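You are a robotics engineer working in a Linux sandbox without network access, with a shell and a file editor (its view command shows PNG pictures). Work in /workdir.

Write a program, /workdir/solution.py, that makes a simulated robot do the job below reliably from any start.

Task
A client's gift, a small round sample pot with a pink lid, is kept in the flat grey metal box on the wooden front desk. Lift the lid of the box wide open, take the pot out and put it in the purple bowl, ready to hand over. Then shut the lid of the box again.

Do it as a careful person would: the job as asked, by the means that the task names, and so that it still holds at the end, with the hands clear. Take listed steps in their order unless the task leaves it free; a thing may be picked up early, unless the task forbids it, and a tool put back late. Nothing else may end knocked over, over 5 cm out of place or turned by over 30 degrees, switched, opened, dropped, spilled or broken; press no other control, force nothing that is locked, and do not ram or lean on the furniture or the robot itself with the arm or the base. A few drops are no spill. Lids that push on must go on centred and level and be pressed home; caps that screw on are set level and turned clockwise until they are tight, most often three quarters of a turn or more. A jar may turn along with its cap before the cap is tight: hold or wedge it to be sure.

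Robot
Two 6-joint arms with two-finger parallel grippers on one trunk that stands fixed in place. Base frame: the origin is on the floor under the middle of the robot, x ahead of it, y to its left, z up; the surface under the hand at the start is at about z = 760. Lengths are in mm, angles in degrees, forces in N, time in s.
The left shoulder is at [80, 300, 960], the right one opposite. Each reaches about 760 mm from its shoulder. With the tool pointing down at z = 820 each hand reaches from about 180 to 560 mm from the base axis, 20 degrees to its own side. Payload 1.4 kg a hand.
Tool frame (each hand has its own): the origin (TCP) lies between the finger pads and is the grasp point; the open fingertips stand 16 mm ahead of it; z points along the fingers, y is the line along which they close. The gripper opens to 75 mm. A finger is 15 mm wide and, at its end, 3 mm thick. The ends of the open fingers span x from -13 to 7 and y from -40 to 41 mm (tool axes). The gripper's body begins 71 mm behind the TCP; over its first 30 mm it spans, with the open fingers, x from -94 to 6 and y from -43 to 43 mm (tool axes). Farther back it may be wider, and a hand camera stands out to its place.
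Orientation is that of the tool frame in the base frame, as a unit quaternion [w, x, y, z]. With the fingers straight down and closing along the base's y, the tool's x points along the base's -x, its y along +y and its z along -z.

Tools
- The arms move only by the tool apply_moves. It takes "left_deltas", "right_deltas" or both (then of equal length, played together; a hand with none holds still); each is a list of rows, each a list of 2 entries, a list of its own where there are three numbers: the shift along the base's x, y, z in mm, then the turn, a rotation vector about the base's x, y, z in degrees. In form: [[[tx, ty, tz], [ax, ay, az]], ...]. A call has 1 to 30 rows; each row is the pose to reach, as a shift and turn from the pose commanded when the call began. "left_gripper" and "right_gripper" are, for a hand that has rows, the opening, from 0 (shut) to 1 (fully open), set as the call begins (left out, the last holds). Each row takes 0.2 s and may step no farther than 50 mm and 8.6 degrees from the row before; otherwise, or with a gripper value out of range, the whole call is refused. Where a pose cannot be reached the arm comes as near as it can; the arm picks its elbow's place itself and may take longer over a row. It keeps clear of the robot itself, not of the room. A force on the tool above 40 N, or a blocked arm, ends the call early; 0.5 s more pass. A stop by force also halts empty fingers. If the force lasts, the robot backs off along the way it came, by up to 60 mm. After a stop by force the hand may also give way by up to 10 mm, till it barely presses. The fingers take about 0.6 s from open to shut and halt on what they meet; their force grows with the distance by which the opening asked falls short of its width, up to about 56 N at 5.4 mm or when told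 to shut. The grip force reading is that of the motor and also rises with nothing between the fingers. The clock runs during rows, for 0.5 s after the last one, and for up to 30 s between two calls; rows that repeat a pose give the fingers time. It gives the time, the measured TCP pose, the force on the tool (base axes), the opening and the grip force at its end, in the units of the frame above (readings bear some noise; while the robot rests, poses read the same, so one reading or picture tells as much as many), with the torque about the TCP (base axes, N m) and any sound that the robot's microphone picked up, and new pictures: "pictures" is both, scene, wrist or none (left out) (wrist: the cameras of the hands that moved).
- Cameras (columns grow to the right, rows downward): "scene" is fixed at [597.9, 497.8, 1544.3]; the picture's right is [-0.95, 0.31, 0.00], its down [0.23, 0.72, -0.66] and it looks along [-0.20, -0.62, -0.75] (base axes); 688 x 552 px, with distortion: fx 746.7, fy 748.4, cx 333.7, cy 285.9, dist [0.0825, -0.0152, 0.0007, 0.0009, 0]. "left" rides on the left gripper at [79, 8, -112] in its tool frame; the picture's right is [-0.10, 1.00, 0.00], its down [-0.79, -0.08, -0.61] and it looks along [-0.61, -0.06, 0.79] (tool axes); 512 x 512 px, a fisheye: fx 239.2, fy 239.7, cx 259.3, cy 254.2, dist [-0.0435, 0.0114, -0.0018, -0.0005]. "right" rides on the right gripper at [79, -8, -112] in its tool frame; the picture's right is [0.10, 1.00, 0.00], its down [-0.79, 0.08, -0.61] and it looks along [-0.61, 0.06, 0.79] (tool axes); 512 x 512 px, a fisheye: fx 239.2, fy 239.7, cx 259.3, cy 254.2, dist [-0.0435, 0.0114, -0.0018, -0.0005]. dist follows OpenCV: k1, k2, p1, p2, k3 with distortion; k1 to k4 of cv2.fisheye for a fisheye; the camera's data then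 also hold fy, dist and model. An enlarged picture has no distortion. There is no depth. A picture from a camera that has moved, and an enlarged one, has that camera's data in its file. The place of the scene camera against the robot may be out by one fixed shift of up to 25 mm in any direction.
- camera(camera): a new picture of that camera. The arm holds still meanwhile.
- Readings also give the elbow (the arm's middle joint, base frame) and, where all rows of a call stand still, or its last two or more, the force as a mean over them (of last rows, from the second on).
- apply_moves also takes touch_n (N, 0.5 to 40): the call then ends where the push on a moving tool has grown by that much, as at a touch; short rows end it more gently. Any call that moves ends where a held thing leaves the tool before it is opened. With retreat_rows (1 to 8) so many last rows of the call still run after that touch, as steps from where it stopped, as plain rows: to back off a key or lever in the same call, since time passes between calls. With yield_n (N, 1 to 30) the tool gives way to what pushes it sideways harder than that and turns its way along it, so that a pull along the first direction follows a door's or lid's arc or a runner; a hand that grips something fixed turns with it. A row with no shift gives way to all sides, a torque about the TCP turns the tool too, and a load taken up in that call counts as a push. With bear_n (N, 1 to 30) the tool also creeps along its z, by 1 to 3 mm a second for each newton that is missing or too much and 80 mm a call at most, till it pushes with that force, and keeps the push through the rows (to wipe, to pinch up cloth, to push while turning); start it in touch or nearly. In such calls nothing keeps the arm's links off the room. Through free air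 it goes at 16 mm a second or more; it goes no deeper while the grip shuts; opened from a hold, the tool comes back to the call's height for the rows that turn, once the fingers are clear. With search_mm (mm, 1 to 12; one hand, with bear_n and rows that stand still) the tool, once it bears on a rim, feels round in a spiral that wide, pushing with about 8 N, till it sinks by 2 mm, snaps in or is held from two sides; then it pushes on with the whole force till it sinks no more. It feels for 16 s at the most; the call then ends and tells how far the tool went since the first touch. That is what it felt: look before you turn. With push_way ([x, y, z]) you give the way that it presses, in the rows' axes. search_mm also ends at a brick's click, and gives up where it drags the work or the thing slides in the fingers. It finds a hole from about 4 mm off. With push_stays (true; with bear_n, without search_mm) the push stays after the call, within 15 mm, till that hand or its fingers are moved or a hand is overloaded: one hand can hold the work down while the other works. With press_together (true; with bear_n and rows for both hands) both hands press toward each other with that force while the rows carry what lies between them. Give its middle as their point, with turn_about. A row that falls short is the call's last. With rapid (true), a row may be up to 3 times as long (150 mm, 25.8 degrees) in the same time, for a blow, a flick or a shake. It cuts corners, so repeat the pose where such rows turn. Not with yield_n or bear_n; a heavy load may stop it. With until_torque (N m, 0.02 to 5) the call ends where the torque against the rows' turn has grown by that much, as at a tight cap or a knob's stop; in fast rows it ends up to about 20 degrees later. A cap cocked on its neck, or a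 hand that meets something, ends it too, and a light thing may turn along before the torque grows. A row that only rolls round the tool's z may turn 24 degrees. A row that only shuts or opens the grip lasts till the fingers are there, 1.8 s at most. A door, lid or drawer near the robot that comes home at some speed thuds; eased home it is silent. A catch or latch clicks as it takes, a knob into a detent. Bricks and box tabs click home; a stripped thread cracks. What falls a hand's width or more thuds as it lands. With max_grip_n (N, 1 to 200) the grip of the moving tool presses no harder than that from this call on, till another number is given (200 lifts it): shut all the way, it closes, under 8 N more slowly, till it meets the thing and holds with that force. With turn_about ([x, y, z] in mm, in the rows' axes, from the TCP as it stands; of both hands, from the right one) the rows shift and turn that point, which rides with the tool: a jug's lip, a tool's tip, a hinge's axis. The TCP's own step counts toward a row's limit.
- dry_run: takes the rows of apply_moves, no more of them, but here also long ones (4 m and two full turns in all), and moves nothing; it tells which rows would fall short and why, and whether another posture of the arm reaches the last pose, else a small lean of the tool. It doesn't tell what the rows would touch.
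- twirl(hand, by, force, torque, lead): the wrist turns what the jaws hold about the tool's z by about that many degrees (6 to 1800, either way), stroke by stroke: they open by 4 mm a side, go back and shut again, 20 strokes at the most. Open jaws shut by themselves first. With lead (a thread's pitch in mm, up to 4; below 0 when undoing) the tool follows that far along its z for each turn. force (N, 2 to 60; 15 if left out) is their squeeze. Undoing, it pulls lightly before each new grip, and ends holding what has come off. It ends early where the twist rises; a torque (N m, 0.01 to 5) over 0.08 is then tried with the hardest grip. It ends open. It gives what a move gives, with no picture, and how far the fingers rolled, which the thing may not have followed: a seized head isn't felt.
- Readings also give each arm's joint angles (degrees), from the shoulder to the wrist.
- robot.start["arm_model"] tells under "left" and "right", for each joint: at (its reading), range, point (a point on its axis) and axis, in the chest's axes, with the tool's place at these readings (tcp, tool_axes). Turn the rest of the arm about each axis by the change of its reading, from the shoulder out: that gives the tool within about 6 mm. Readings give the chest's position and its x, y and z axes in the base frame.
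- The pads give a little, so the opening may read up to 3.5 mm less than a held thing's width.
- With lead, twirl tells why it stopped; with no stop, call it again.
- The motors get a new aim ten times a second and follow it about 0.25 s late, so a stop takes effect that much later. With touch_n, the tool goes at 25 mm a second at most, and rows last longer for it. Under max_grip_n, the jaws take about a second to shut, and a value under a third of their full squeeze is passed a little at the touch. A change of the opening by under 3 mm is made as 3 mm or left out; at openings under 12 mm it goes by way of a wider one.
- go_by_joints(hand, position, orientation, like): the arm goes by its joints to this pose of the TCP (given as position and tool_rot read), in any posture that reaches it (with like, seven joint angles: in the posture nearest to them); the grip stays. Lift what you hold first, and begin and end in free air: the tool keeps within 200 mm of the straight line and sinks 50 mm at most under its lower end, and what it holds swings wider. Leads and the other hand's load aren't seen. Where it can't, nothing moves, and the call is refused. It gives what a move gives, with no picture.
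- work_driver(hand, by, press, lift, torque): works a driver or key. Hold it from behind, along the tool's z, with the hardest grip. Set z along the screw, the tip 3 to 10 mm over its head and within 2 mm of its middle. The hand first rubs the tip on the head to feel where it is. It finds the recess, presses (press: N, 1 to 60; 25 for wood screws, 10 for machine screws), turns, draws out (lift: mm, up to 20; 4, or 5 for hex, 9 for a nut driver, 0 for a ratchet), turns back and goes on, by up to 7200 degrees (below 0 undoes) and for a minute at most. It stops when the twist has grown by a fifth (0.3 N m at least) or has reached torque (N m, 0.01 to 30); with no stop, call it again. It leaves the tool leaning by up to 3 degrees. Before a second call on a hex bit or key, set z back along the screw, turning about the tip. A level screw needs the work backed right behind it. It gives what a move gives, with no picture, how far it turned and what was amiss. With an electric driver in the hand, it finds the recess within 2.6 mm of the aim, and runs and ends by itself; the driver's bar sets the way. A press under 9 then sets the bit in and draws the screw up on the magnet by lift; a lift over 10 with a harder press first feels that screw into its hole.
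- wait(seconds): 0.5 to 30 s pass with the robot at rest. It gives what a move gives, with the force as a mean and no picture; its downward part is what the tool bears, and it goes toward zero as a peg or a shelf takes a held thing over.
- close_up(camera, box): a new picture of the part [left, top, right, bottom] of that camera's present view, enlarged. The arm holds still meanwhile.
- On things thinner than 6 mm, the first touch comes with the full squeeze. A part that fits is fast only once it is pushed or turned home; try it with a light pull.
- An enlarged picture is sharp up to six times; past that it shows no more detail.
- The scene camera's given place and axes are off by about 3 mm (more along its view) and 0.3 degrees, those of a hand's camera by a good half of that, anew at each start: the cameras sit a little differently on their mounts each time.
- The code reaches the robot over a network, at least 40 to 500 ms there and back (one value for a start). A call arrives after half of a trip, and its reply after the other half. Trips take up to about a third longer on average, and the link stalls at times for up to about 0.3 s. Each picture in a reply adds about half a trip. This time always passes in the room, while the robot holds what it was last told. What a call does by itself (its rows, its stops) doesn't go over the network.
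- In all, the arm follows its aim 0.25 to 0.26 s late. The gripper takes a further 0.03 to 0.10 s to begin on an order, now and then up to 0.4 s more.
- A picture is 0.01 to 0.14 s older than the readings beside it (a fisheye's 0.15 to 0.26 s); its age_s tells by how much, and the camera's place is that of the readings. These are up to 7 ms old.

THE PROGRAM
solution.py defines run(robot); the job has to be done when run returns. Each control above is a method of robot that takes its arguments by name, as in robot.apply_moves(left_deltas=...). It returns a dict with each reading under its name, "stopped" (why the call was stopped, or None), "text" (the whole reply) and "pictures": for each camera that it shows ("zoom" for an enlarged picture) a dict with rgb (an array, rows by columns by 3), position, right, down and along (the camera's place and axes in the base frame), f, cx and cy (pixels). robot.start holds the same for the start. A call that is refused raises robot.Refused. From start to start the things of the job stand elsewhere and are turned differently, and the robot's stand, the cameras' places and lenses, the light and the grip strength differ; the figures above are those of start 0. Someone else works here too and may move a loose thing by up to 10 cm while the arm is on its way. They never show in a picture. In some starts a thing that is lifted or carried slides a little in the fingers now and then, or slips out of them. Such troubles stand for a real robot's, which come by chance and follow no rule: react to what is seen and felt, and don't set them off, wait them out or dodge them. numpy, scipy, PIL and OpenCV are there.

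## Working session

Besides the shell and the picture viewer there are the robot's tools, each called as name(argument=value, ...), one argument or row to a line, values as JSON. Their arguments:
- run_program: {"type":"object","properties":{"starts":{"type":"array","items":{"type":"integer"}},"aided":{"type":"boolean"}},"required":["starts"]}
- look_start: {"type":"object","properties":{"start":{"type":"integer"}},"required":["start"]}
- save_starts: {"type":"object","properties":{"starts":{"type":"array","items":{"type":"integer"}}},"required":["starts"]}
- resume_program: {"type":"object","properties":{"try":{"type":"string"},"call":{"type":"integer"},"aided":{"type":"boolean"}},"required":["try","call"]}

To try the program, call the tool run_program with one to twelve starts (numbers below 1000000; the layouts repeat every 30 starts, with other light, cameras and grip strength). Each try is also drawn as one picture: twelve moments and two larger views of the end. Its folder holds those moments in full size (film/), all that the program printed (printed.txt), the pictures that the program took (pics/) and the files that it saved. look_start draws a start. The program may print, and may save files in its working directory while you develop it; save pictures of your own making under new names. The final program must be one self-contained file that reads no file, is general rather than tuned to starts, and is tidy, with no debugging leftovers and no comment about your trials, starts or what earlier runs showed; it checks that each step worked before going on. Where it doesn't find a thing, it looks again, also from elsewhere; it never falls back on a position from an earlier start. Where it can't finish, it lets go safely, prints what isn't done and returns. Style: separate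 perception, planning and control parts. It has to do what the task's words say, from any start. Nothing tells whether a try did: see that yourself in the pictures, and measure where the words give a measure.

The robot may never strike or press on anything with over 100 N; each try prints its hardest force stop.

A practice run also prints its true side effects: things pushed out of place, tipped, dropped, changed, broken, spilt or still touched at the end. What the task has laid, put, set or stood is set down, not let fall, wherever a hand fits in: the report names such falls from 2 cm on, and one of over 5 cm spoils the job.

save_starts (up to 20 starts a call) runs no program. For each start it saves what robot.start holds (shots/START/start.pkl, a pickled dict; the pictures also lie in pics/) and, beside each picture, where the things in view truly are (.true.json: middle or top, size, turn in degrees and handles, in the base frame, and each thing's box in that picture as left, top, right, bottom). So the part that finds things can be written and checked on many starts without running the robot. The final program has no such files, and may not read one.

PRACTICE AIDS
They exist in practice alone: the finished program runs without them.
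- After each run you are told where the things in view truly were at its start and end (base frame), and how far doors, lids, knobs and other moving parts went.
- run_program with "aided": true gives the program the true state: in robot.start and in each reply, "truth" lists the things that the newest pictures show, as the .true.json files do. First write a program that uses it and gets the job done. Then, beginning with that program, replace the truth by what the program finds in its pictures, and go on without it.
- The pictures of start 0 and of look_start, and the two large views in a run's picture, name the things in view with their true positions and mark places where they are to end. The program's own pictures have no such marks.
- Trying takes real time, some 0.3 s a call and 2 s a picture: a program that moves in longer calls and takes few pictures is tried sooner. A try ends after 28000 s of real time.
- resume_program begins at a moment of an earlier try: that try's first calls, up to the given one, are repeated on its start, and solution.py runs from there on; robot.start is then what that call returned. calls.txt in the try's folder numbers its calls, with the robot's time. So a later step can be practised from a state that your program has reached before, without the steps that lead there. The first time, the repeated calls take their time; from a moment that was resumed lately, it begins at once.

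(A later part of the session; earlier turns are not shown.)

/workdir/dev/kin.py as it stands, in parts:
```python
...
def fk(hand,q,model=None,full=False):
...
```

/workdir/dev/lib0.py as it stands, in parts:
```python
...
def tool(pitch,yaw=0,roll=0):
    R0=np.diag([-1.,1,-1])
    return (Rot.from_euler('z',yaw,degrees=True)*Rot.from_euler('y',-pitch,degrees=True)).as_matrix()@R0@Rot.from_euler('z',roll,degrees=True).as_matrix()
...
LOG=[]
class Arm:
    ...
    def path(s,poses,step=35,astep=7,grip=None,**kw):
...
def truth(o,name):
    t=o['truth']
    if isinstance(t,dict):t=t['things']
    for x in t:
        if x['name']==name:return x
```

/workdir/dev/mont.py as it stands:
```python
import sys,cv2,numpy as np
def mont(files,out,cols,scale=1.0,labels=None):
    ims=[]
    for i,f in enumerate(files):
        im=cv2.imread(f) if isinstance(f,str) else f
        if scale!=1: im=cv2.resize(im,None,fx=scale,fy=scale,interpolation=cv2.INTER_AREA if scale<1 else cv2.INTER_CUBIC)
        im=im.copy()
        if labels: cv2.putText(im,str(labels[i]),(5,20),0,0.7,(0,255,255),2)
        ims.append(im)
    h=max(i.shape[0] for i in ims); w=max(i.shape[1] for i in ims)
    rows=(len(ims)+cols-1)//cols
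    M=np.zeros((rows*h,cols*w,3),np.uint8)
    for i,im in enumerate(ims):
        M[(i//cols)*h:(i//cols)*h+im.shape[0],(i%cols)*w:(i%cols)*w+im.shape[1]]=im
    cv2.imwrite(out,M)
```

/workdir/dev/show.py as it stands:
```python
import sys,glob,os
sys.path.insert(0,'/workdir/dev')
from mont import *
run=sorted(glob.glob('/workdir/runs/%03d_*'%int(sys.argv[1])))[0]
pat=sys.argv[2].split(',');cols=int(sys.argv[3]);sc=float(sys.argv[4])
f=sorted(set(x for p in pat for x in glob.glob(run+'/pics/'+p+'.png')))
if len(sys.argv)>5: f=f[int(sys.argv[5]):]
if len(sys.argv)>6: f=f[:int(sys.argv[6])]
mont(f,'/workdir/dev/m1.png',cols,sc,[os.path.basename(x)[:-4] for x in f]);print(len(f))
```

View /workdir/dev/m1.png

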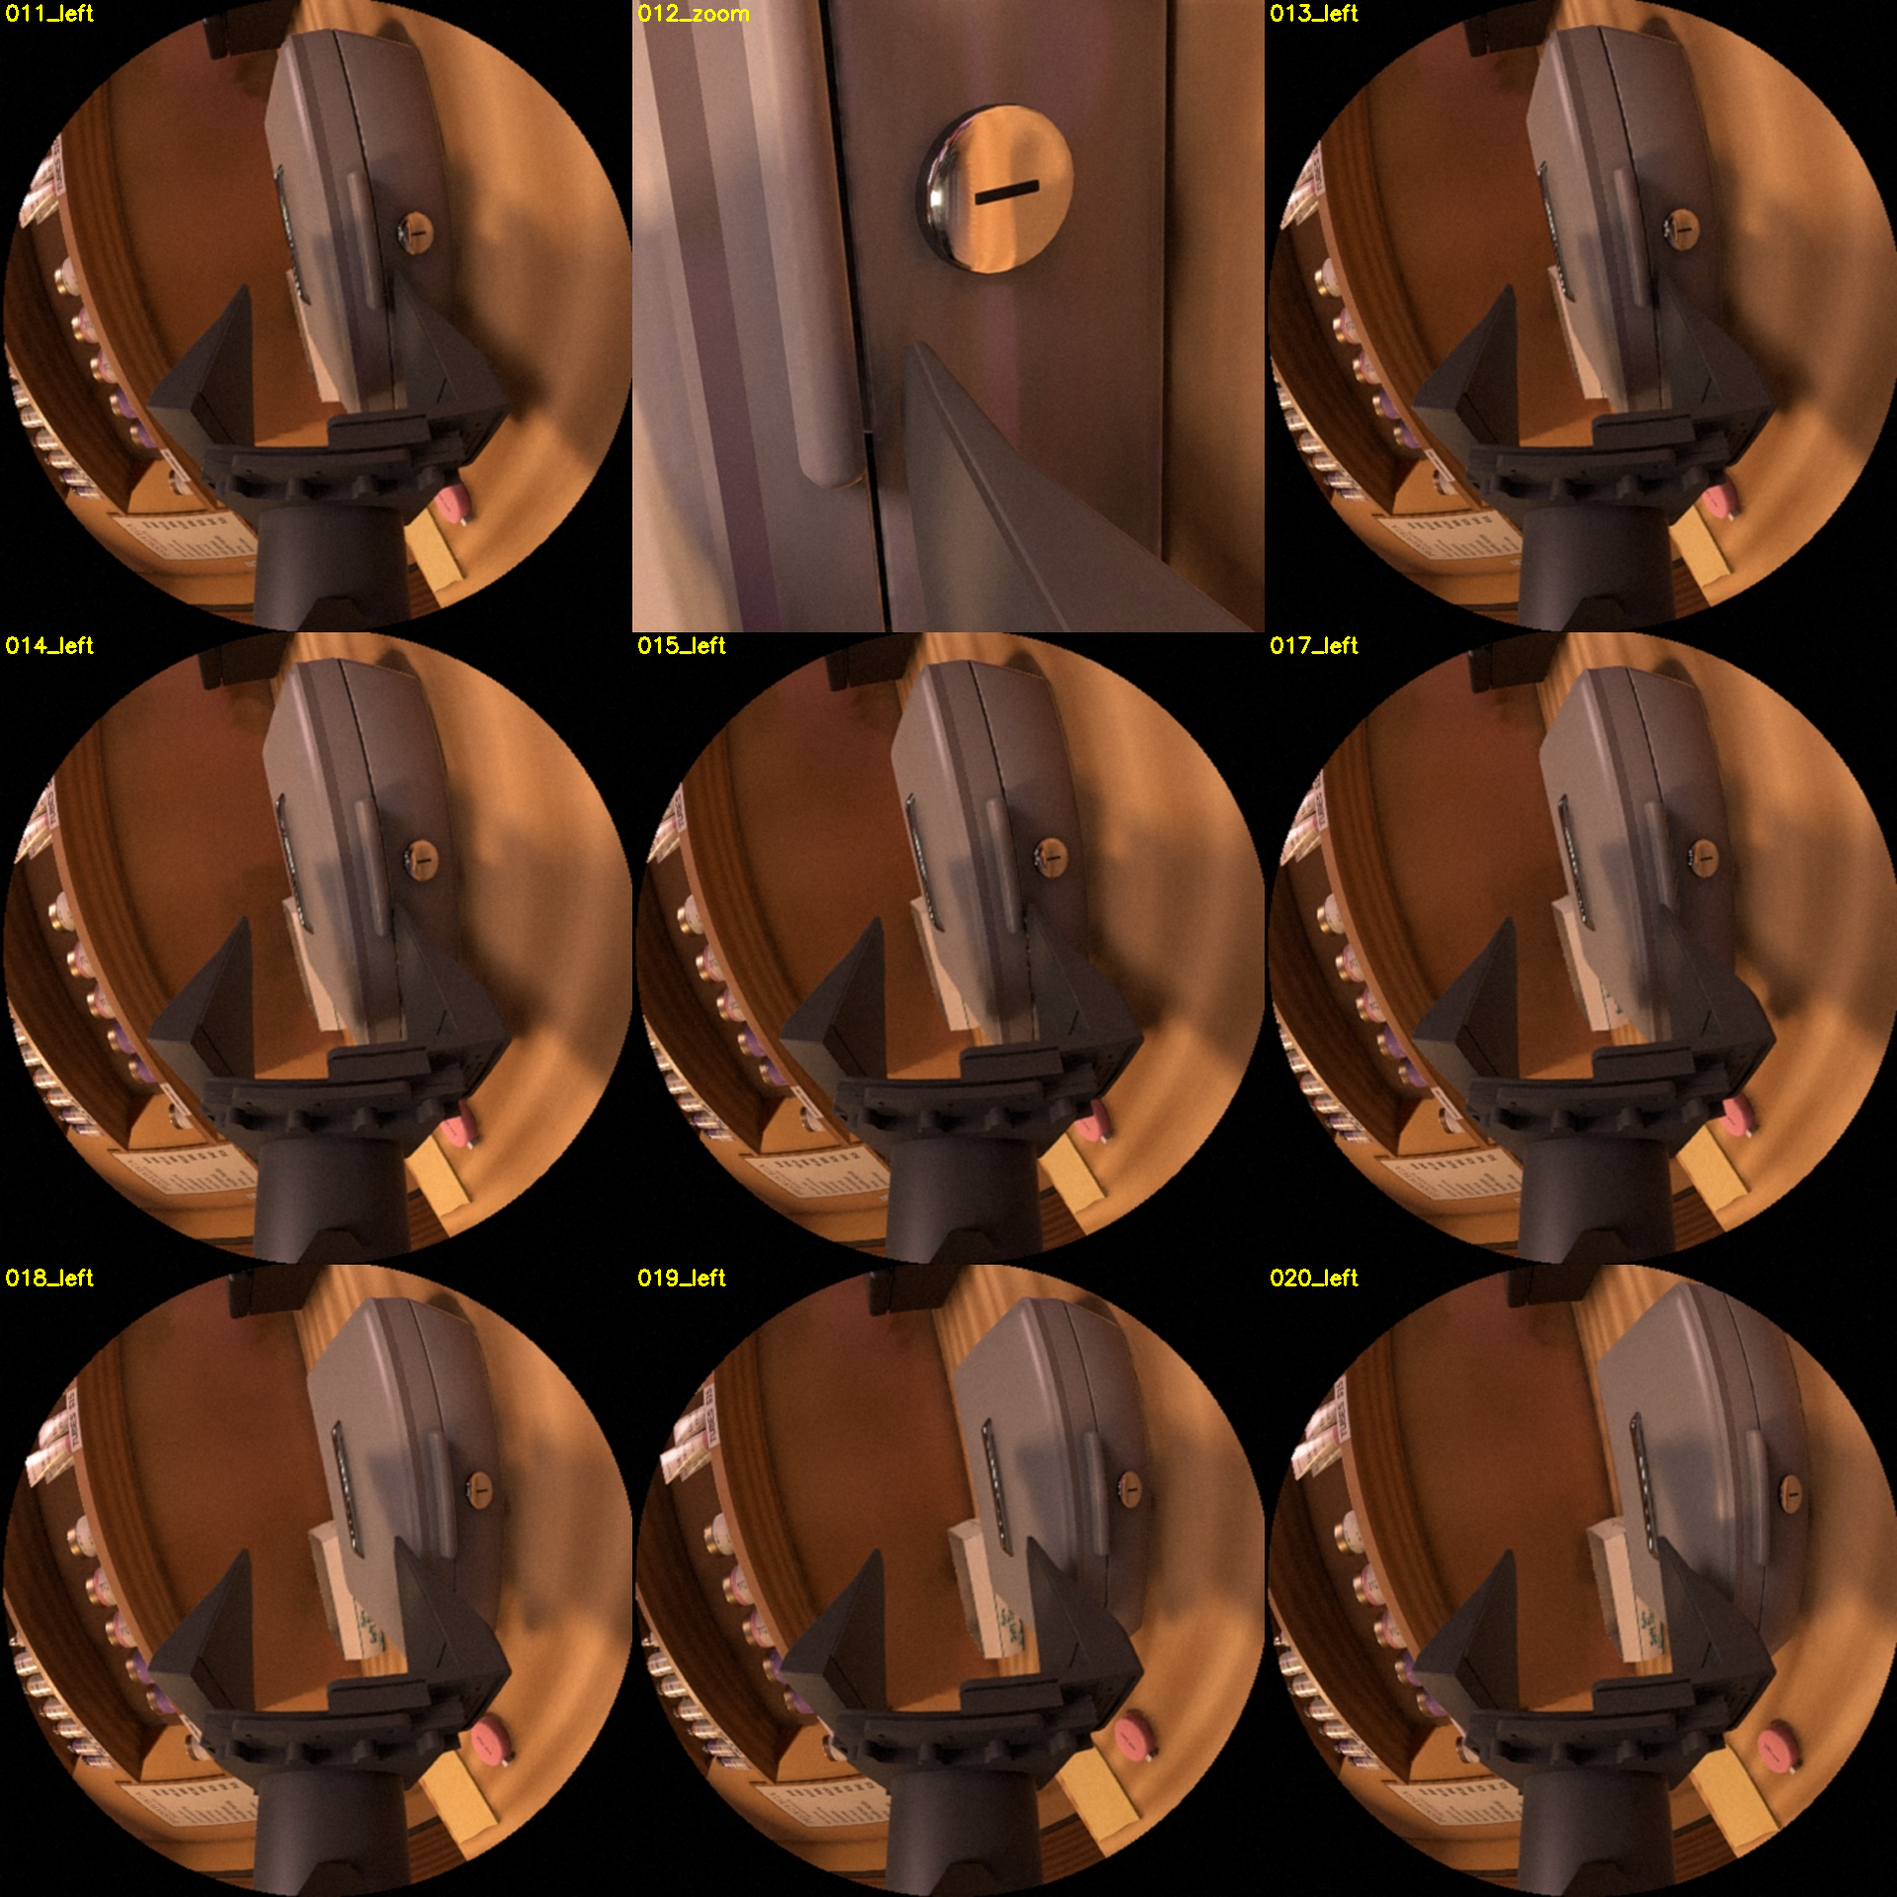

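```bash
cd /workdir; cat > dev/stiff.py <<'E'
import sys;sys.path.insert(0,'dev')
from kin import *
import re
np.set_printoptions(precision=2,suppress=True,linewidth=200)
L=pickle.load(open(sys.argv[1]+'/log.pkl','rb'))
lines=[l for l in open(sys.argv[1]+'/printed.txt') if re.match(r'(left|right) t ',l)]
idx=[0,1,3,4,5,6]
def jac(q):
    p,R=fk('left',q);J=np.zeros((6,6))
    for k,i in enumerate(idx):
        q2=np.array(q,float);q2[i]+=0.01;p2,R2=fk('left',q2)
        J[:3,k]=(p2-p)/np.radians(.01)/1000;J[3:,k]=Rot.from_matrix(R2@R.T).as_rotvec()/np.radians(.01)
    return J
for o,l in zip(L,lines):
    if not l.startswith('left'):continue
    a=[np.array(x.split(),float) for x in re.findall(r'\[([^\]]*)\]',l)[:3]]
    q=o['left_joint angles'];J=jac(q)
    dq=np.degrees(np.linalg.solve(J,np.r_[a[1]/1000,np.radians(a[2])]))
    tau=J.T@np.r_[o['left_wrist_force'],o['left_wrist_torque']]
    print(o['clock'],'dq',dq,'tau',tau,o['left_wrist_force'],o['left_wrist_torque'])
E
python3 dev/stiff.py runs/004_start0
```

```text
11.3 dq [-0.08  0.05  0.05  0.09  0.    0.06] tau [ 0.24 -1.21 -0.06 -0.56 -0.22  0.16] [-2.4, 0.3, 4.0] [0.01, 0.15, 0.01]
13.5 dq [-0.11 -0.29  2.5  -2.84 -0.64  0.28] tau [ 0.14  0.13  0.12  0.08 -0.06 -0.02] [-0.2, -0.2, -0.2] [0.01, 0.02, -0.02]
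14.6 dq [-0.05  0.93  0.   -0.55  0.01  0.11] tau [-0.72  1.89  1.08  0.92  0.29 -0.15] [0.7, 1.5, -4.5] [-0.07, -0.05, -0.05]
15.7 dq [-0.03  1.23  0.07 -0.06  0.07  0.02] tau [-0.36  2.97  1.23  1.41  0.28 -0.25] [2.7, 0.0, -7.5] [-0.05, -0.02, -0.06]
16.7 dq [-0.06  1.55  0.07  1.17  0.05 -0.03] tau [-0.3   2.44  1.05  1.13  0.25 -0.14] [2.2, -0.1, -6.2] [-0.09, -0.01, 0.0]
17.9 dq [ 0.14  0.81  0.41  0.7  -0.3   0.05] tau [-0.    2.49  1.79  1.3   0.07 -0.27] [-0.1, 0.2, -5.4] [0.05, 0.08, -0.07]
19.1 dq [-0.01  0.71  0.33 -0.87 -0.25  0.06] tau [ 0.11  2.45  1.56  1.15  0.05 -0.22] [0.7, -0.4, -5.8] [-0.04, -0.08, -0.04]
20.3 dq [ 0.08  0.75  0.38 -0.96 -0.16  0.09] tau [ 0.04  1.87  0.72  0.73  0.13 -0.16] [2.4, -0.9, -4.8] [-0.04, -0.13, -0.01]
21.7 dq [ 0.2  -0.24  0.35 -0.77  0.51  0.35] tau [ 0.36 -0.65  0.23 -0.19 -0.21  0.07] [-2.9, 0.1, 1.7] [-0.03, -0.03, 0.05]
23.6 dq [ 0.12  0.52  0.44 -0.61  0.42  0.35] tau [ 0.07  1.47  0.98  0.57  0.07 -0.09] [0.6, -0.4, -3.2] [-0.04, -0.08, 0.03]
25.0 dq [-0.01 -0.3  -0.47  0.4   0.19  0.31] tau [ 0.11 -0.91 -0.75 -0.37 -0.08  0.14] [0.2, -0.3, 2.1] [-0.02, 0.13, 0.0]
30.0 dq [ 0.27 -0.37  0.55 -1.25  0.59  0.32] tau [ 0.78 -0.28  1.03  0.26 -0.39 -0.02] [-5.4, 0.0, 0.2] [-0.05, -0.1, 0.07]
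31.4 dq [ 0.19 -0.39  0.53 -0.83  0.4  -0.06] tau [ 0.82  0.31  1.07  0.29 -0.34 -0.06] [-3.9, -0.5, -0.8] [0.0, -0.04, 0.06]
32.5 dq [ 0.   -0.43  0.55 -0.99  0.22 -0.11] tau [ 0.25 -0.92  0.3  -0.18 -0.24  0.07] [-4.6, 0.7, 1.3] [-0.05, -0.05, 0.06]
33.6 dq [ 0.22 -0.69  0.8  -0.99  0.44 -0.08] tau [ 0.52 -0.85  0.54 -0.09 -0.34 -0.  ] [-5.6, 0.5, 1.1] [0.01, -0.05, 0.06]
34.6 dq [ 0.22 -0.55  0.42 -0.75  0.44 -0.07] tau [ 0.54 -0.65  0.46 -0.07 -0.31  0.03] [-4.7, 0.2, 0.7] [-0.04, -0.08, 0.07]
35.7 dq [ 0.3  -0.61  0.51 -0.72  0.5   0.06] tau [ 0.66 -0.43  0.86  0.09 -0.36 -0.05] [-6.0, 0.3, 0.3] [0.02, -0.07, 0.1]
36.8 dq [ 0.13 -0.77  0.59 -0.63  0.33  0.03] tau [ 0.28 -0.82  0.45 -0.07 -0.29  0.03] [-5.4, 0.8, 1.0] [-0.03, -0.04, 0.06]
```

```bash
cd /workdir; cat runs/004_start0/calls.txt | head -12; cat > dev/e4.py <<'E'
def run(robot):
    H=np.array([493.,121,820]);C=np.array([666.,121,814])
    L=Arm(robot,'left')
    Rt=tool(70,-15,-90);tip=np.array([0,37.5,16])
    def ang(o):
        t=truth(o,'cash box lid');print('   LID',t and t['now'],'tip',L.p+L.R@tip,'Rerr',Rot.from_matrix(L.R@Rt.T).as_rotvec(degrees=True),'T',o['left_wrist_torque'])
        return t['now'] if t else None
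    def at(P,R=Rt): return (np.array(P)-R@tip,R)
    y=H[1]+20
    P=L.p+L.R@tip
    off=np.array([P[0]-502+1,0,-13])
    def arc(th,r,R=Rt):
        t=np.radians(th);return at(np.array([C[0]-r*np.cos(t),y,C[2]+r*np.sin(t)])+off,R)
    def servo(pose,**kw):
        p,R=pose
        return L.path([(L.cp+p-L.p,R@L.R.T@L.cR)],step=6,**kw)
    a=0
    for i in range(22):
        th=min(a+3,i*1.5)
        o=servo(arc(th,164 if a<8 else 160),pictures='wrist');b=ang(o)
        if b is not None:a=b
        if a>15:break
    pickle.dump(LOG,open('log.pkl','wb'))
E
cat dev/lib0.py dev/e4.py > solution.py
```

```text
1 1.0 s apply_moves
2 4.4 s apply_moves
3 5.6 s apply_moves
4 9.2 s apply_moves
5 10.4 s apply_moves
6 10.5 s camera
7 11.3 s apply_moves
8 13.5 s apply_moves
9 13.6 s close_up
10 14.6 s apply_moves
11 15.7 s apply_moves
12 16.7 s apply_moves
```

resume_program(
  try="004_start0",
  call=8,
  aided=true,
)

```text
start 0: the program ran to its end; ended at 37 s after 22 calls; force stops 0; side effects: cash box lid is still touched; picture: runs/005_start0/film.png
truly, at the start (base frame, mm): cash box lid middle [578.0, 121.0, 836.0], turned to -0.0 degrees (shut 0.0, open 105.0); mask bowl middle [464.0, -100.0, 788.0], turned -77.0 degrees; gift card middle [470.0, -310.0, 760.0], turned -100.0 degrees; body tape measure middle [466.0, 350.0, 768.0], turned -180.0 degrees; tube of hand cream middle [570.0, 350.0, 825.0], turned -100.0 degrees; cash box middle [580.0, 121.0, 786.0], turned -90.0 degrees; receipt printer feed button middle [699.0, -325.0, 891.0], slid to -0.0 (shut 0.0, open 2.0); dust cloth middle [512.0, 548.0, 763.0], its own corners [[422.0, 660.0, 763.0], [399.0, 464.0, 764.0], [596.0, 440.0, 764.0], [619.0, 636.0, 764.0]], 100%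 lying open; card reader middle [584.0, 88.0, 804.0], turned 180.0 degrees; front desk right top drawer middle [540.0, -450.0, 621.0], slid to 0.0 (shut 0.0, open 343.0); front desk left top drawer middle [540.0, 490.0, 621.0], slid to 0.0 (shut 0.0, open 343.0); receipt printer middle [770.0, -280.0, 824.0], turned -90.0 degrees; aroma diffuser power switch middle [675.0, -546.0, 786.0], turned to -7.0 degrees (shut -7.0, open 7.0); receipt printer paper lid middle [795.0, -280.0, 879.0], turned to -0.0 degrees (shut 0.0, open 95.0); aroma diffuser lid middle [753.0, -520.0, 879.0], turned to -0.0 degrees (shut 0.0, open 100.0); aroma diffuser middle [746.0, -520.0, 815.0], turned -90.0 degrees
truly, at the end (base frame, mm): cash box lid middle [583.0, 119.0, 836.0], turned to -0.0 degrees (shut 0.0, open 105.0); mask bowl middle [464.0, -100.0, 788.0], turned -77.0 degrees; cash box middle [585.0, 119.0, 786.0], turned -90.0 degrees; card reader middle [589.0, 87.0, 801.0], turned 180.0 degrees; tube of hand cream middle [570.0, 350.0, 825.0], turned -100.0 degrees; body tape measure middle [466.0, 350.0, 768.0], turned -180.0 degrees; gift card middle [470.0, -310.0, 760.0], turned -100.0 degrees; receipt printer feed button middle [699.0, -325.0, 891.0], slid to -0.0 (shut 0.0, open 2.0); receipt printer middle [770.0, -280.0, 824.0], turned -90.0 degrees; receipt printer paper lid middle [795.0, -280.0, 879.0], turned to -0.0 degrees (shut 0.0, open 95.0); tissue box middle [820.0, 320.0, 796.0], turned -88.0 degrees; tube of hand cream middle [783.0, -55.0, 1225.0], turned -94.0 degrees; dust cloth middle [512.0, 548.0, 763.0], its own corners [[422.0, 660.0, 763.0], [399.0, 464.0, 764.0], [596.0, 440.0, 764.0], [619.0, 636.0, 764.0]], 100% lying open; tube of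 sun cream middle [782.0, -206.0, 1225.0], turned -92.0 degrees; jar of clay mask middle [797.0, 97.0, 1185.0], turned -103.0 degrees; jar of sugar scrub middle [797.0, 186.0, 1185.0], turned -78.0 degrees
truly, parts that move: cash box lid turns from 0 (shut) to 105 (open) degrees: -0 at the start, -0 to 0.2 on the way, -0 at the end; receipt printer feed button slides from 0 (shut) to 2 (open) mm: -0 at the start, -0 to -0 on the way, -0 at the end; front desk right top drawer slides from 0 (shut) to 343 (open) mm: 0 at the start, 0 to 0 on the way, 0 at the end; front desk left top drawer slides from 0 (shut) to 343 (open) mm: 0 at the start, 0 to 0 on the way, 0 at the end; aroma diffuser power switch turns from -7 (shut) to 7 (open) degrees: -7 at the start, -7 to -7 on the way, -7 at the end; receipt printer paper lid turns from 0 (shut) to 95 (open) degrees: -0 at the start, -0 to -0 on the way, -0 at the end; aroma diffuser lid turns from 0 (shut) to 100 (open) degrees: -0 at the start, -0 to -0 on the way, -0 at the end
 23.7 cmd [524.1 131.5 916.7] err [-26.   10.5 -73.7] rot [ 5.4 14.2  0.5] F [-8.6, 2.8, -2.7] gap 75.0 None
   LID 0.1 tip [499.3 141.8 802.2] Rerr [ 0.5  1.3 -0.2] T [-0.01, 0.06, 0.14]
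left t 24.7 cmd [526.4 131.1 924.3] err [-27.3   9.7 -79.9] rot [ 5.9 15.2  0.3] F [-6.3, 1.0, -3.8] gap 75.0 None
   LID 0.1 tip [500.5 140.6 803.7] Rerr [ 0.5  1.  -0.2] T [0.03, 0.16, 0.11]
left t 25.7 cmd [527.7 131.9 930.5] err [-26.4   9.5 -84.3] rot [ 6.  15.8  0.1] F [-6.0, 0.6, -6.1] gap 75.0 None
   LID 0.1 tip [503.  140.9 805.5] Rerr [ 0.2  0.6 -0.1] T [0.08, 0.24, 0.05]
left t 26.6 cmd [526.8 132.  934.8] err [-25.2   7.9 -86.4] rot [ 6.1 15.9 -0.2] F [-2.9, 1.7, -8.3] gap 75.0 None
   LID 0.1 tip [503.7 139.4 807.7] Rerr [ 0.1  0.1 -0.3] T [0.05, 0.23, 0.04]
left t 27.4 cmd [525.6 133.7 937. ] err [-22.1   6.9 -82.5] rot [ 5.8 15.3 -0.2] F [-1.2, 0.7, -10.2] gap 75.0 None
   LID 0.2 tip [506.1 139.9 813.8] Rerr [-0.2 -0.6  0. ] T [-0.01, 0.06, -0.07]
left t 28.2 cmd [522.5 134.7 933.4] err [-18.    5.3 -74.9] rot [ 5.2 13.8  0.1] F [0.8, 1.4, -13.0] gap 75.0 None
   LID 0.1 tip [507.7 139.  817.9] Rerr [-0.6 -1.5  0.2] T [0.02, 0.01, -0.09]
left t 29.2 cmd [518.4 136.2 925.5] err [-14.7   6.1 -68.3] rot [ 4.7 12.6  0.4] F [4.9, -1.8, -8.7] gap 75.0 None
   LID 0.2 tip [506.7 141.4 816.5] Rerr [-0.5 -1.2  0.3] T [-0.07, 0.08, -0.02]
left t 30.2 cmd [515.2 135.5 919.1] err [ -2.1   1.7 -16.2] rot [1.4 2.2 0.1] F [0.1, -0.8, -4.6] gap 75.0 None
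   LID -0.0 tip [522.5 134.2 863.3] Rerr [ -3.4 -10.3  -0.3] T [0.16, 0.12, 0.04]
left t 32.8 cmd [502.4 139.9 866.5] err [2.4 0.3 8.9] rot [-0.3 -1.5  0.1] F [0.2, -0.5, 2.4] gap 75.0 None
   LID -0.0 tip [509.6 138.5 834.9] Rerr [-1.7 -3.7  0.1] T [-0.01, -0.02, -0.01]
left t 34.5 cmd [498.  141.3 841.4] err [ 4.6  0.2 11. ] rot [-0.7 -2.1  0.2] F [-0.3, 0.6, 1.0] gap 74.8 None
   LID -0.0 tip [505.2 140.6 811.7] Rerr [-0.4 -0.6  0.1] T [-0.02, -0.06, 0.02]
left t 35.3 cmd [495.8 141.3 839.3] err [ 6.3 -0.9 13. ] rot [-1.1 -2.7  0.2] F [0.6, -0.4, 2.0] gap 74.8 None
   LID -0.0 tip [504.7 139.5 811.6] Rerr [-0.4 -0.7 -0. ] T [0.01, 0.08, 0.0]
left t 36.1 cmd [494.1 142.5 837.3] err [ 7.4 -1.5 15. ] rot [-1.3 -3.2  0.1] F [1.5, -0.1, -0.9] gap 74.8 None
   LID -0.0 tip [504.  140.3 811.6] Rerr [-0.1 -0.5 -0. ] T [0.0, 0.08, -0.01]
left t 37.0 cmd [493.  143.1 835.3] err [ 8.3 -2.6 17.1] rot [-1.5 -3.6  0.1] F [2.3, 0.8, -3.6] gap 74.8 None
   LID -0.0 tip [503.7 139.8 811.7] Rerr [-0.2 -0.3 -0. ] T [-0.05, -0.1, -0.05]
```

```bash
cd /workdir; cat runs/005_start0/printed.txt | head -34;  python3 dev/stiff.py runs/005_start0; python3 dev/show.py 5 '*left' 3 1.25 7 9
```

```text
left t 14.5 cmd [500.2 141.6 841.7] err [-1.3  1.  -4.1] rot [-0.1  0.2 -0.2] F [-0.8, 1.9, -3.5] gap 75.0 None
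   LID -0.0 tip [500.9 142.  796.9] Rerr [-0.1  0.2 -0.2] T [-0.05, -0.06, -0.07]
left t 15.5 cmd [501.5 140.5 850.1] err [ -2.8   1.8 -10.1] rot [0.3 1.3 0.3] F [2.6, -0.1, -6.7] gap 75.0 None
   LID -0.0 tip [500.1 142.  799.3] Rerr [0.4 1.  0.4] T [-0.08, -0.08, -0.06]
left t 16.6 cmd [503.2 139.8 860.4] err [ -5.3   3.  -19.5] rot [1.  3.1 0.6] F [-0.4, -1.1, -6.4] gap 75.0 None
   LID -0.0 tip [498.7 142.7 800.1] Rerr [0.7 1.9 0.3] T [0.0, -0.01, 0.08]
left t 17.6 cmd [505.7 138.6 869.8] err [ -8.6   4.9 -27.9] rot [1.7 5.  0.8] F [2.9, 0.3, -4.5] gap 75.0 None
   LID 0.0 tip [497.9 143.4 801.1] Rerr [0.6 1.8 0.2] T [0.01, 0.15, 0.03]
left t 18.6 cmd [509.  136.7 878.2] err [-11.7   6.8 -36. ] rot [2.3 6.8 1. ] F [-0.2, -0.4, -1.8] gap 75.0 None
   LID 0.0 tip [498.1 143.4 801.4] Rerr [0.6 1.8 0.2] T [-0.02, 0.18, 0.06]
left t 19.6 cmd [512.1 134.7 886.3] err [-14.9   8.  -43.6] rot [3.  8.4 0.9] F [-0.1, -0.3, -6.0] gap 75.0 None
   LID 0.1 tip [498.2 142.6 801.9] Rerr [ 0.7  1.6 -0. ] T [-0.04, 0.0, 0.04]
left t 20.6 cmd [515.3 133.6 894.2] err [-18.3   8.3 -51.2] rot [ 3.6 10.2  0.9] F [-1.8, 0.3, -2.9] gap 75.0 None
   LID 0.1 tip [497.9 141.8 802.2] Rerr [ 0.7  1.7 -0.1] T [0.01, 0.16, 0.04]
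left t 21.6 cmd [518.7 133.3 901.7] err [-21.1   9.3 -58.7] rot [ 4.3 11.5  0.8] F [-3.7, 0.6, -3.0] gap 75.0 None
   LID 0.1 tip [498.8 142.5 802.2] Rerr [ 0.7  1.4 -0.1] T [0.03, 0.2, 0.09]
left t 22.7 cmd [521.5 132.2 909.3] err [-23.7  10.1 -66.1] rot [ 4.9 12.9  0.7] F [-5.1, 2.0, -2.0] gap 75.0 None
   LID 0.1 tip [499.  142.1 802.4] Rerr [ 0.6  1.3 -0. ] T [0.03, 0.23, 0.08]
left t 23.7 cmd [524.1 131.5 916.7] err [-26.   10.5 -73.7] rot [ 5.4 14.2  0.5] F [-8.6, 2.8, -2.7] gap 75.0 None
   LID 0.1 tip [499.3 141.8 802.2] Rerr [ 0.5  1.3 -0.2] T [-0.01, 0.06, 0.14]
left t 24.7 cmd [526.4 131.1 924.3] err [-27.3   9.7 -79.9] rot [ 5.9 15.2  0.3] F [-6.3, 1.0, -3.8] gap 75.0 None
   LID 0.1 tip [500.5 140.6 803.7] Rerr [ 0.5  1.  -0.2] T [0.03, 0.16, 0.11]
left t 25.7 cmd [527.7 131.9 930.5] err [-26.4   9.5 -84.3] rot [ 6.  15.8  0.1] F [-6.0, 0.6, -6.1] gap 75.0 None
   LID 0.1 tip [503.  140.9 805.5] Rerr [ 0.2  0.6 -0.1] T [0.08, 0.24, 0.05]
left t 26.6 cmd [526.8 132.  934.8] err [-25.2   7.9 -86.4] rot [ 6.1 15.9 -0.2] F [-2.9, 1.7, -8.3] gap 75.0 None
   LID 0.1 tip [503.7 139.4 807.7] Rerr [ 0.1  0.1 -0.3] T [0.05, 0.23, 0.04]
left t 27.4 cmd [525.6 133.7 937. ] err [-22.1   6.9 -82.5] rot [ 5.8 15.3 -0.2] F [-1.2, 0.7, -10.2] gap 75.0 None
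   LID 0.2 tip [506.1 139.9 813.8] Rerr [-0.2 -0.6  0. ] T [-0.01, 0.06, -0.07]
left t 28.2 cmd [522.5 134.7 933.4] err [-18.    5.3 -74.9] rot [ 5.2 13.8  0.1] F [0.8, 1.4, -13.0] gap 75.0 None
   LID 0.1 tip [507.7 139.  817.9] Rerr [-0.6 -1.5  0.2] T [0.02, 0.01, -0.09]
left t 29.2 cmd [518.4 136.2 925.5] err [-14.7   6.1 -68.3] rot [ 4.7 12.6  0.4] F [4.9, -1.8, -8.7] gap 75.0 None
   LID 0.2 tip [506.7 141.4 816.5] Rerr [-0.5 -1.2  0.3] T [-0.07, 0.08, -0.02]
left t 30.2 cmd [515.2 135.5 919.1] err [ -2.1   1.7 -16.2] rot [1.4 2.2 0.1] F [0.1, -0.8, -4.6] gap 75.0 None
   LID -0.0 tip [522.5 134.2 863.3] Rerr [ -3.4 -10.3  -0.3] T [0.16, 0.12, 0.04]
14.5 dq [-0.25  0.9   0.11 -0.84 -0.47 -0.02] tau [-0.64  1.63  1.31  0.82  0.2  -0.16] [-0.8, 1.9, -3.5] [-0.05, -0.06, -0.07]
15.5 dq [-0.05  1.23  0.15 -0.06  0.22  0.12] tau [-0.31  2.57  0.98  1.18  0.23 -0.2 ] [2.6, -0.1, -6.7] [-0.08, -0.08, -0.06]
16.6 dq [0.04 1.72 0.09 1.44 0.67 0.05] tau [ 0.46  2.84  1.88  1.42 -0.01 -0.23] [-0.4, -1.1, -6.4] [0.0, -0.01, 0.08]
17.6 dq [-0.01  1.79  0.24  3.24  0.9  -0.11] tau [-0.61  1.81  0.53  0.9   0.38 -0.1 ] [2.9, 0.3, -4.5] [0.01, 0.15, 0.03]
18.6 dq [-0.08  1.92  0.38  4.86  1.07 -0.2 ] tau [ 0.15  0.98  0.72  0.58 -0.01  0.01] [-0.2, -0.4, -1.8] [-0.02, 0.18, 0.06]
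19.6 dq [-0.15  2.04  0.53  6.32  1.02 -0.52] tau [ 0.11  2.65  1.74  1.33  0.07 -0.19] [-0.1, -0.3, -6.0] [-0.04, 0.0, 0.04]
20.6 dq [-0.01  2.03  0.65  8.1   1.19 -0.59] tau [ 0.11  1.65  1.6   0.96 -0.03 -0.1 ] [-1.8, 0.3, -2.9] [0.01, 0.16, 0.04]
21.6 dq [-0.05  2.39  0.82  9.01  1.2  -1.  ] tau [ 0.23  1.96  2.31  1.2  -0.09 -0.13] [-3.7, 0.6, -3.0] [0.03, 0.2, 0.09]
22.7 dq [-0.08  2.74  0.84 10.14  1.16 -1.27] tau [-0.15  1.75  2.61  1.15 -0.02 -0.11] [-5.1, 2.0, -2.0] [0.03, 0.23, 0.08]
23.7 dq [-0.11  3.29  0.79 11.03  1.01 -1.51] tau [-0.01  2.31  3.83  1.45 -0.12 -0.18] [-8.6, 2.8, -2.7] [-0.01, 0.06, 0.14]
24.7 dq [ 0.03  3.74  0.63 11.83  1.03 -1.74] tau [ 0.45  2.59  3.36  1.56 -0.21 -0.2 ] [-6.3, 1.0, -3.8] [0.03, 0.16, 0.11]
25.7 dq [-0.1   4.31  0.24 12.26  0.71 -1.87] tau [ 0.64  3.65  3.99  2.12 -0.25 -0.34] [-6.0, 0.6, -6.1] [0.08, 0.24, 0.05]
26.6 dq [-0.    4.8  -0.18 12.32  0.51 -1.96] tau [-0.33  4.31  3.71  2.37  0.18 -0.37] [-2.9, 1.7, -8.3] [0.05, 0.23, 0.04]
27.4 dq [-0.    4.47 -0.41 12.22  0.44 -1.86] tau [-0.05  4.77  3.51  2.47  0.09 -0.44] [-1.2, 0.7, -10.2] [-0.01, 0.06, -0.07]
28.2 dq [ 0.19  4.14 -0.57 11.1   0.8  -1.48] tau [-0.66  5.83  3.76  2.94  0.38 -0.58] [0.8, 1.4, -13.0] [0.02, 0.01, -0.09]
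29.2 dq [ 0.03  3.95 -0.9  10.32  0.9  -1.32] tau [ 0.05  3.42  0.98  1.63  0.22 -0.21] [4.9, -1.8, -8.7] [-0.07, 0.08, -0.02]
30.2 dq [-0.09  1.33  0.1   1.07  0.15 -0.81] tau [ 0.31  2.25  1.52  1.23 -0.01 -0.31] [0.1, -0.8, -4.6] [0.16, 0.12, 0.04]
32.8 dq [-0.1  -0.72 -0.04 -0.76  0.02 -0.07] tau [ 0.2  -1.13 -0.85 -0.6  -0.1   0.11] [0.2, -0.5, 2.4] [-0.01, -0.02, -0.01]
34.5 dq [-0.17 -0.49 -0.22 -1.5  -0.03  0.17] tau [-0.24 -0.46 -0.22 -0.25  0.07  0.05] [-0.3, 0.6, 1.0] [-0.02, -0.06, 0.02]
35.3 dq [-0.09 -0.18 -0.49 -2.22 -0.03  0.42] tau [ 0.08 -0.89 -0.73 -0.43 -0.04  0.1 ] [0.6, -0.4, 2.0] [0.01, 0.08, 0.0]
36.1 dq [-0.1  -0.1  -0.62 -2.7  -0.16  0.45] tau [-0.18  0.32 -0.14  0.16  0.11  0.  ] [1.5, -0.1, -0.9] [0.0, 0.08, -0.01]
37.0 dq [ 0.04 -0.15 -0.73 -2.99 -0.06  0.58] tau [-0.67  1.28  0.29  0.54  0.31 -0.12] [2.3, 0.8, -3.6] [-0.05, -0.1, -0.05]
9
```

View /workdir/dev/m1.png

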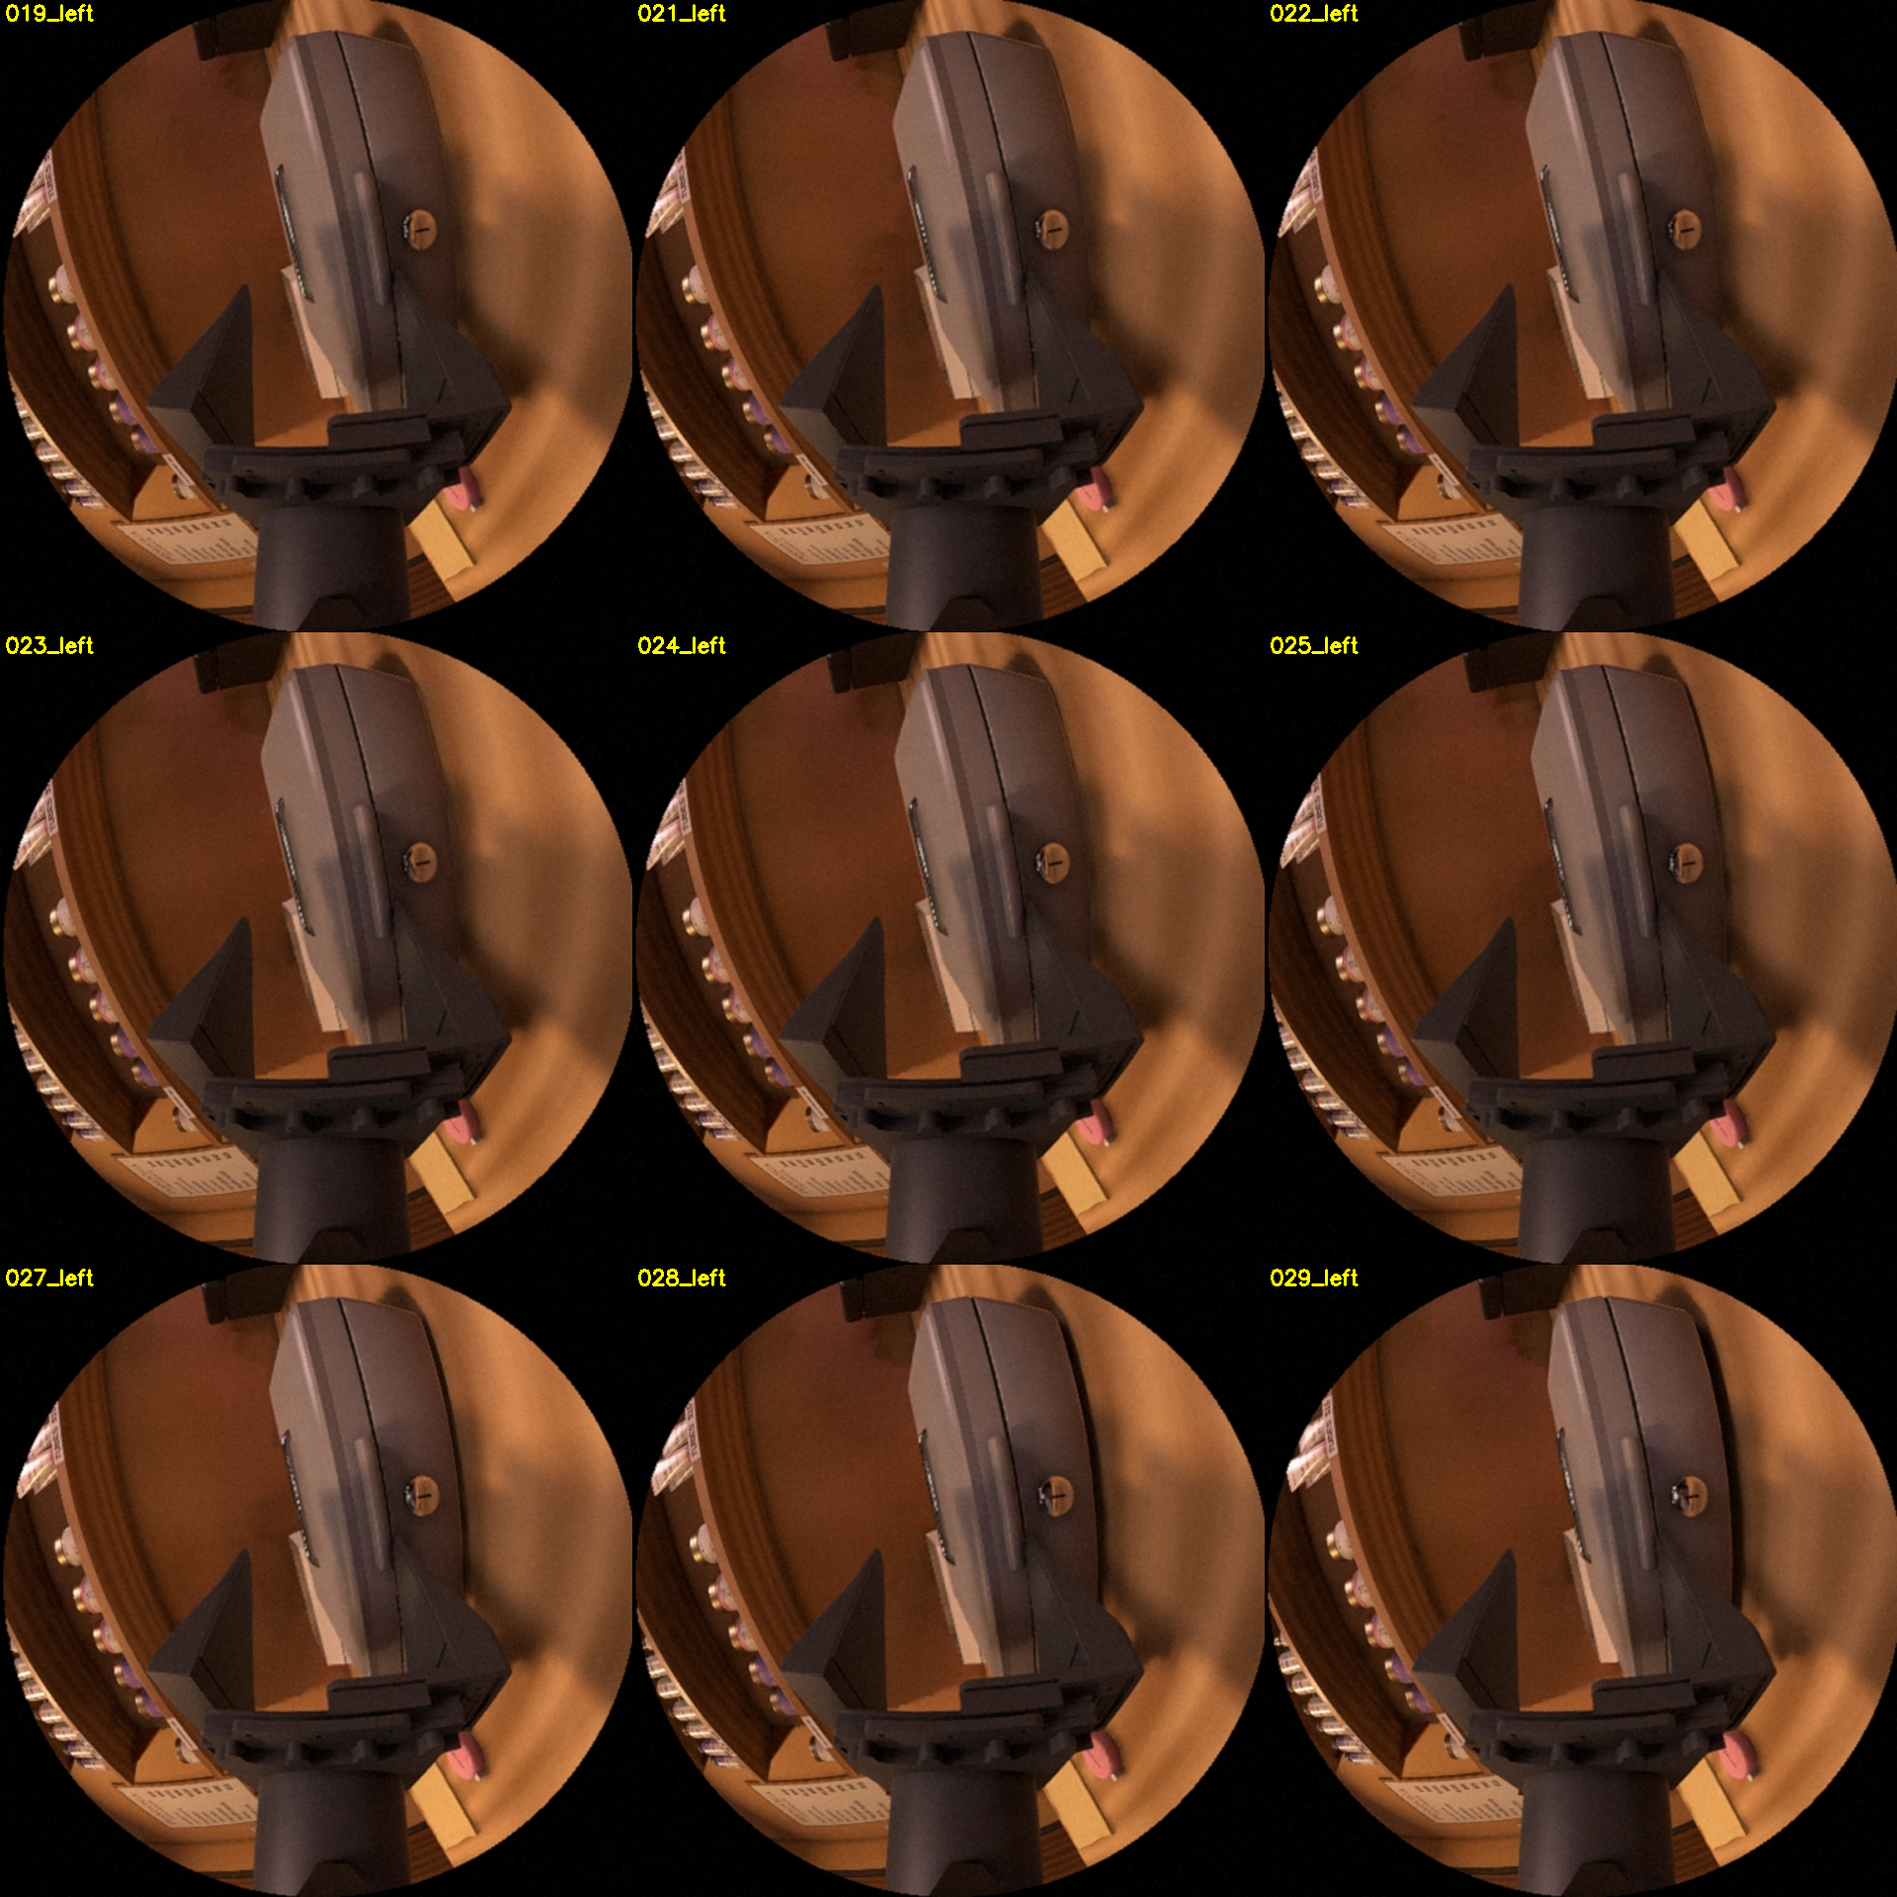

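```bash
cd /workdir; cat > dev/grid.py <<'E'
import sys,cv2,numpy as np
sys.path.insert(0,'/workdir/dev')
from mont import mont
def grid(f,sc=1.9,gamma=0.75):
    im=cv2.imread(f);im=(255*(im/255.)**gamma).astype(np.uint8);im=cv2.resize(im,None,fx=sc,fy=sc,interpolation=cv2.INTER_CUBIC)
    for a in range(0,512,50):
        for b in range(0,512,50):
            cv2.drawMarker(im,(int((a+.5)*sc),int((b+.5)*sc)),(0,255,0),cv2.MARKER_CROSS,5,1)
        cv2.putText(im,str(a),(int(a*sc)+2,12),0,0.4,(0,255,0));cv2.putText(im,str(a),(2,int(a*sc)+12),0,0.4,(0,255,0))
    return im
if __name__=='__main__':
    mont([grid(f) for f in sys.argv[1:]],'/workdir/dev/m1.png',2)
E
python3 dev/grid.py runs/002_start0/pics/005_zoom.png runs/002_start0/pics/011_zoom.png runs/003_start0/pics/008_zoom.png runs/003_start0/pics/009_zoom.png
```

```text
(no output)
```

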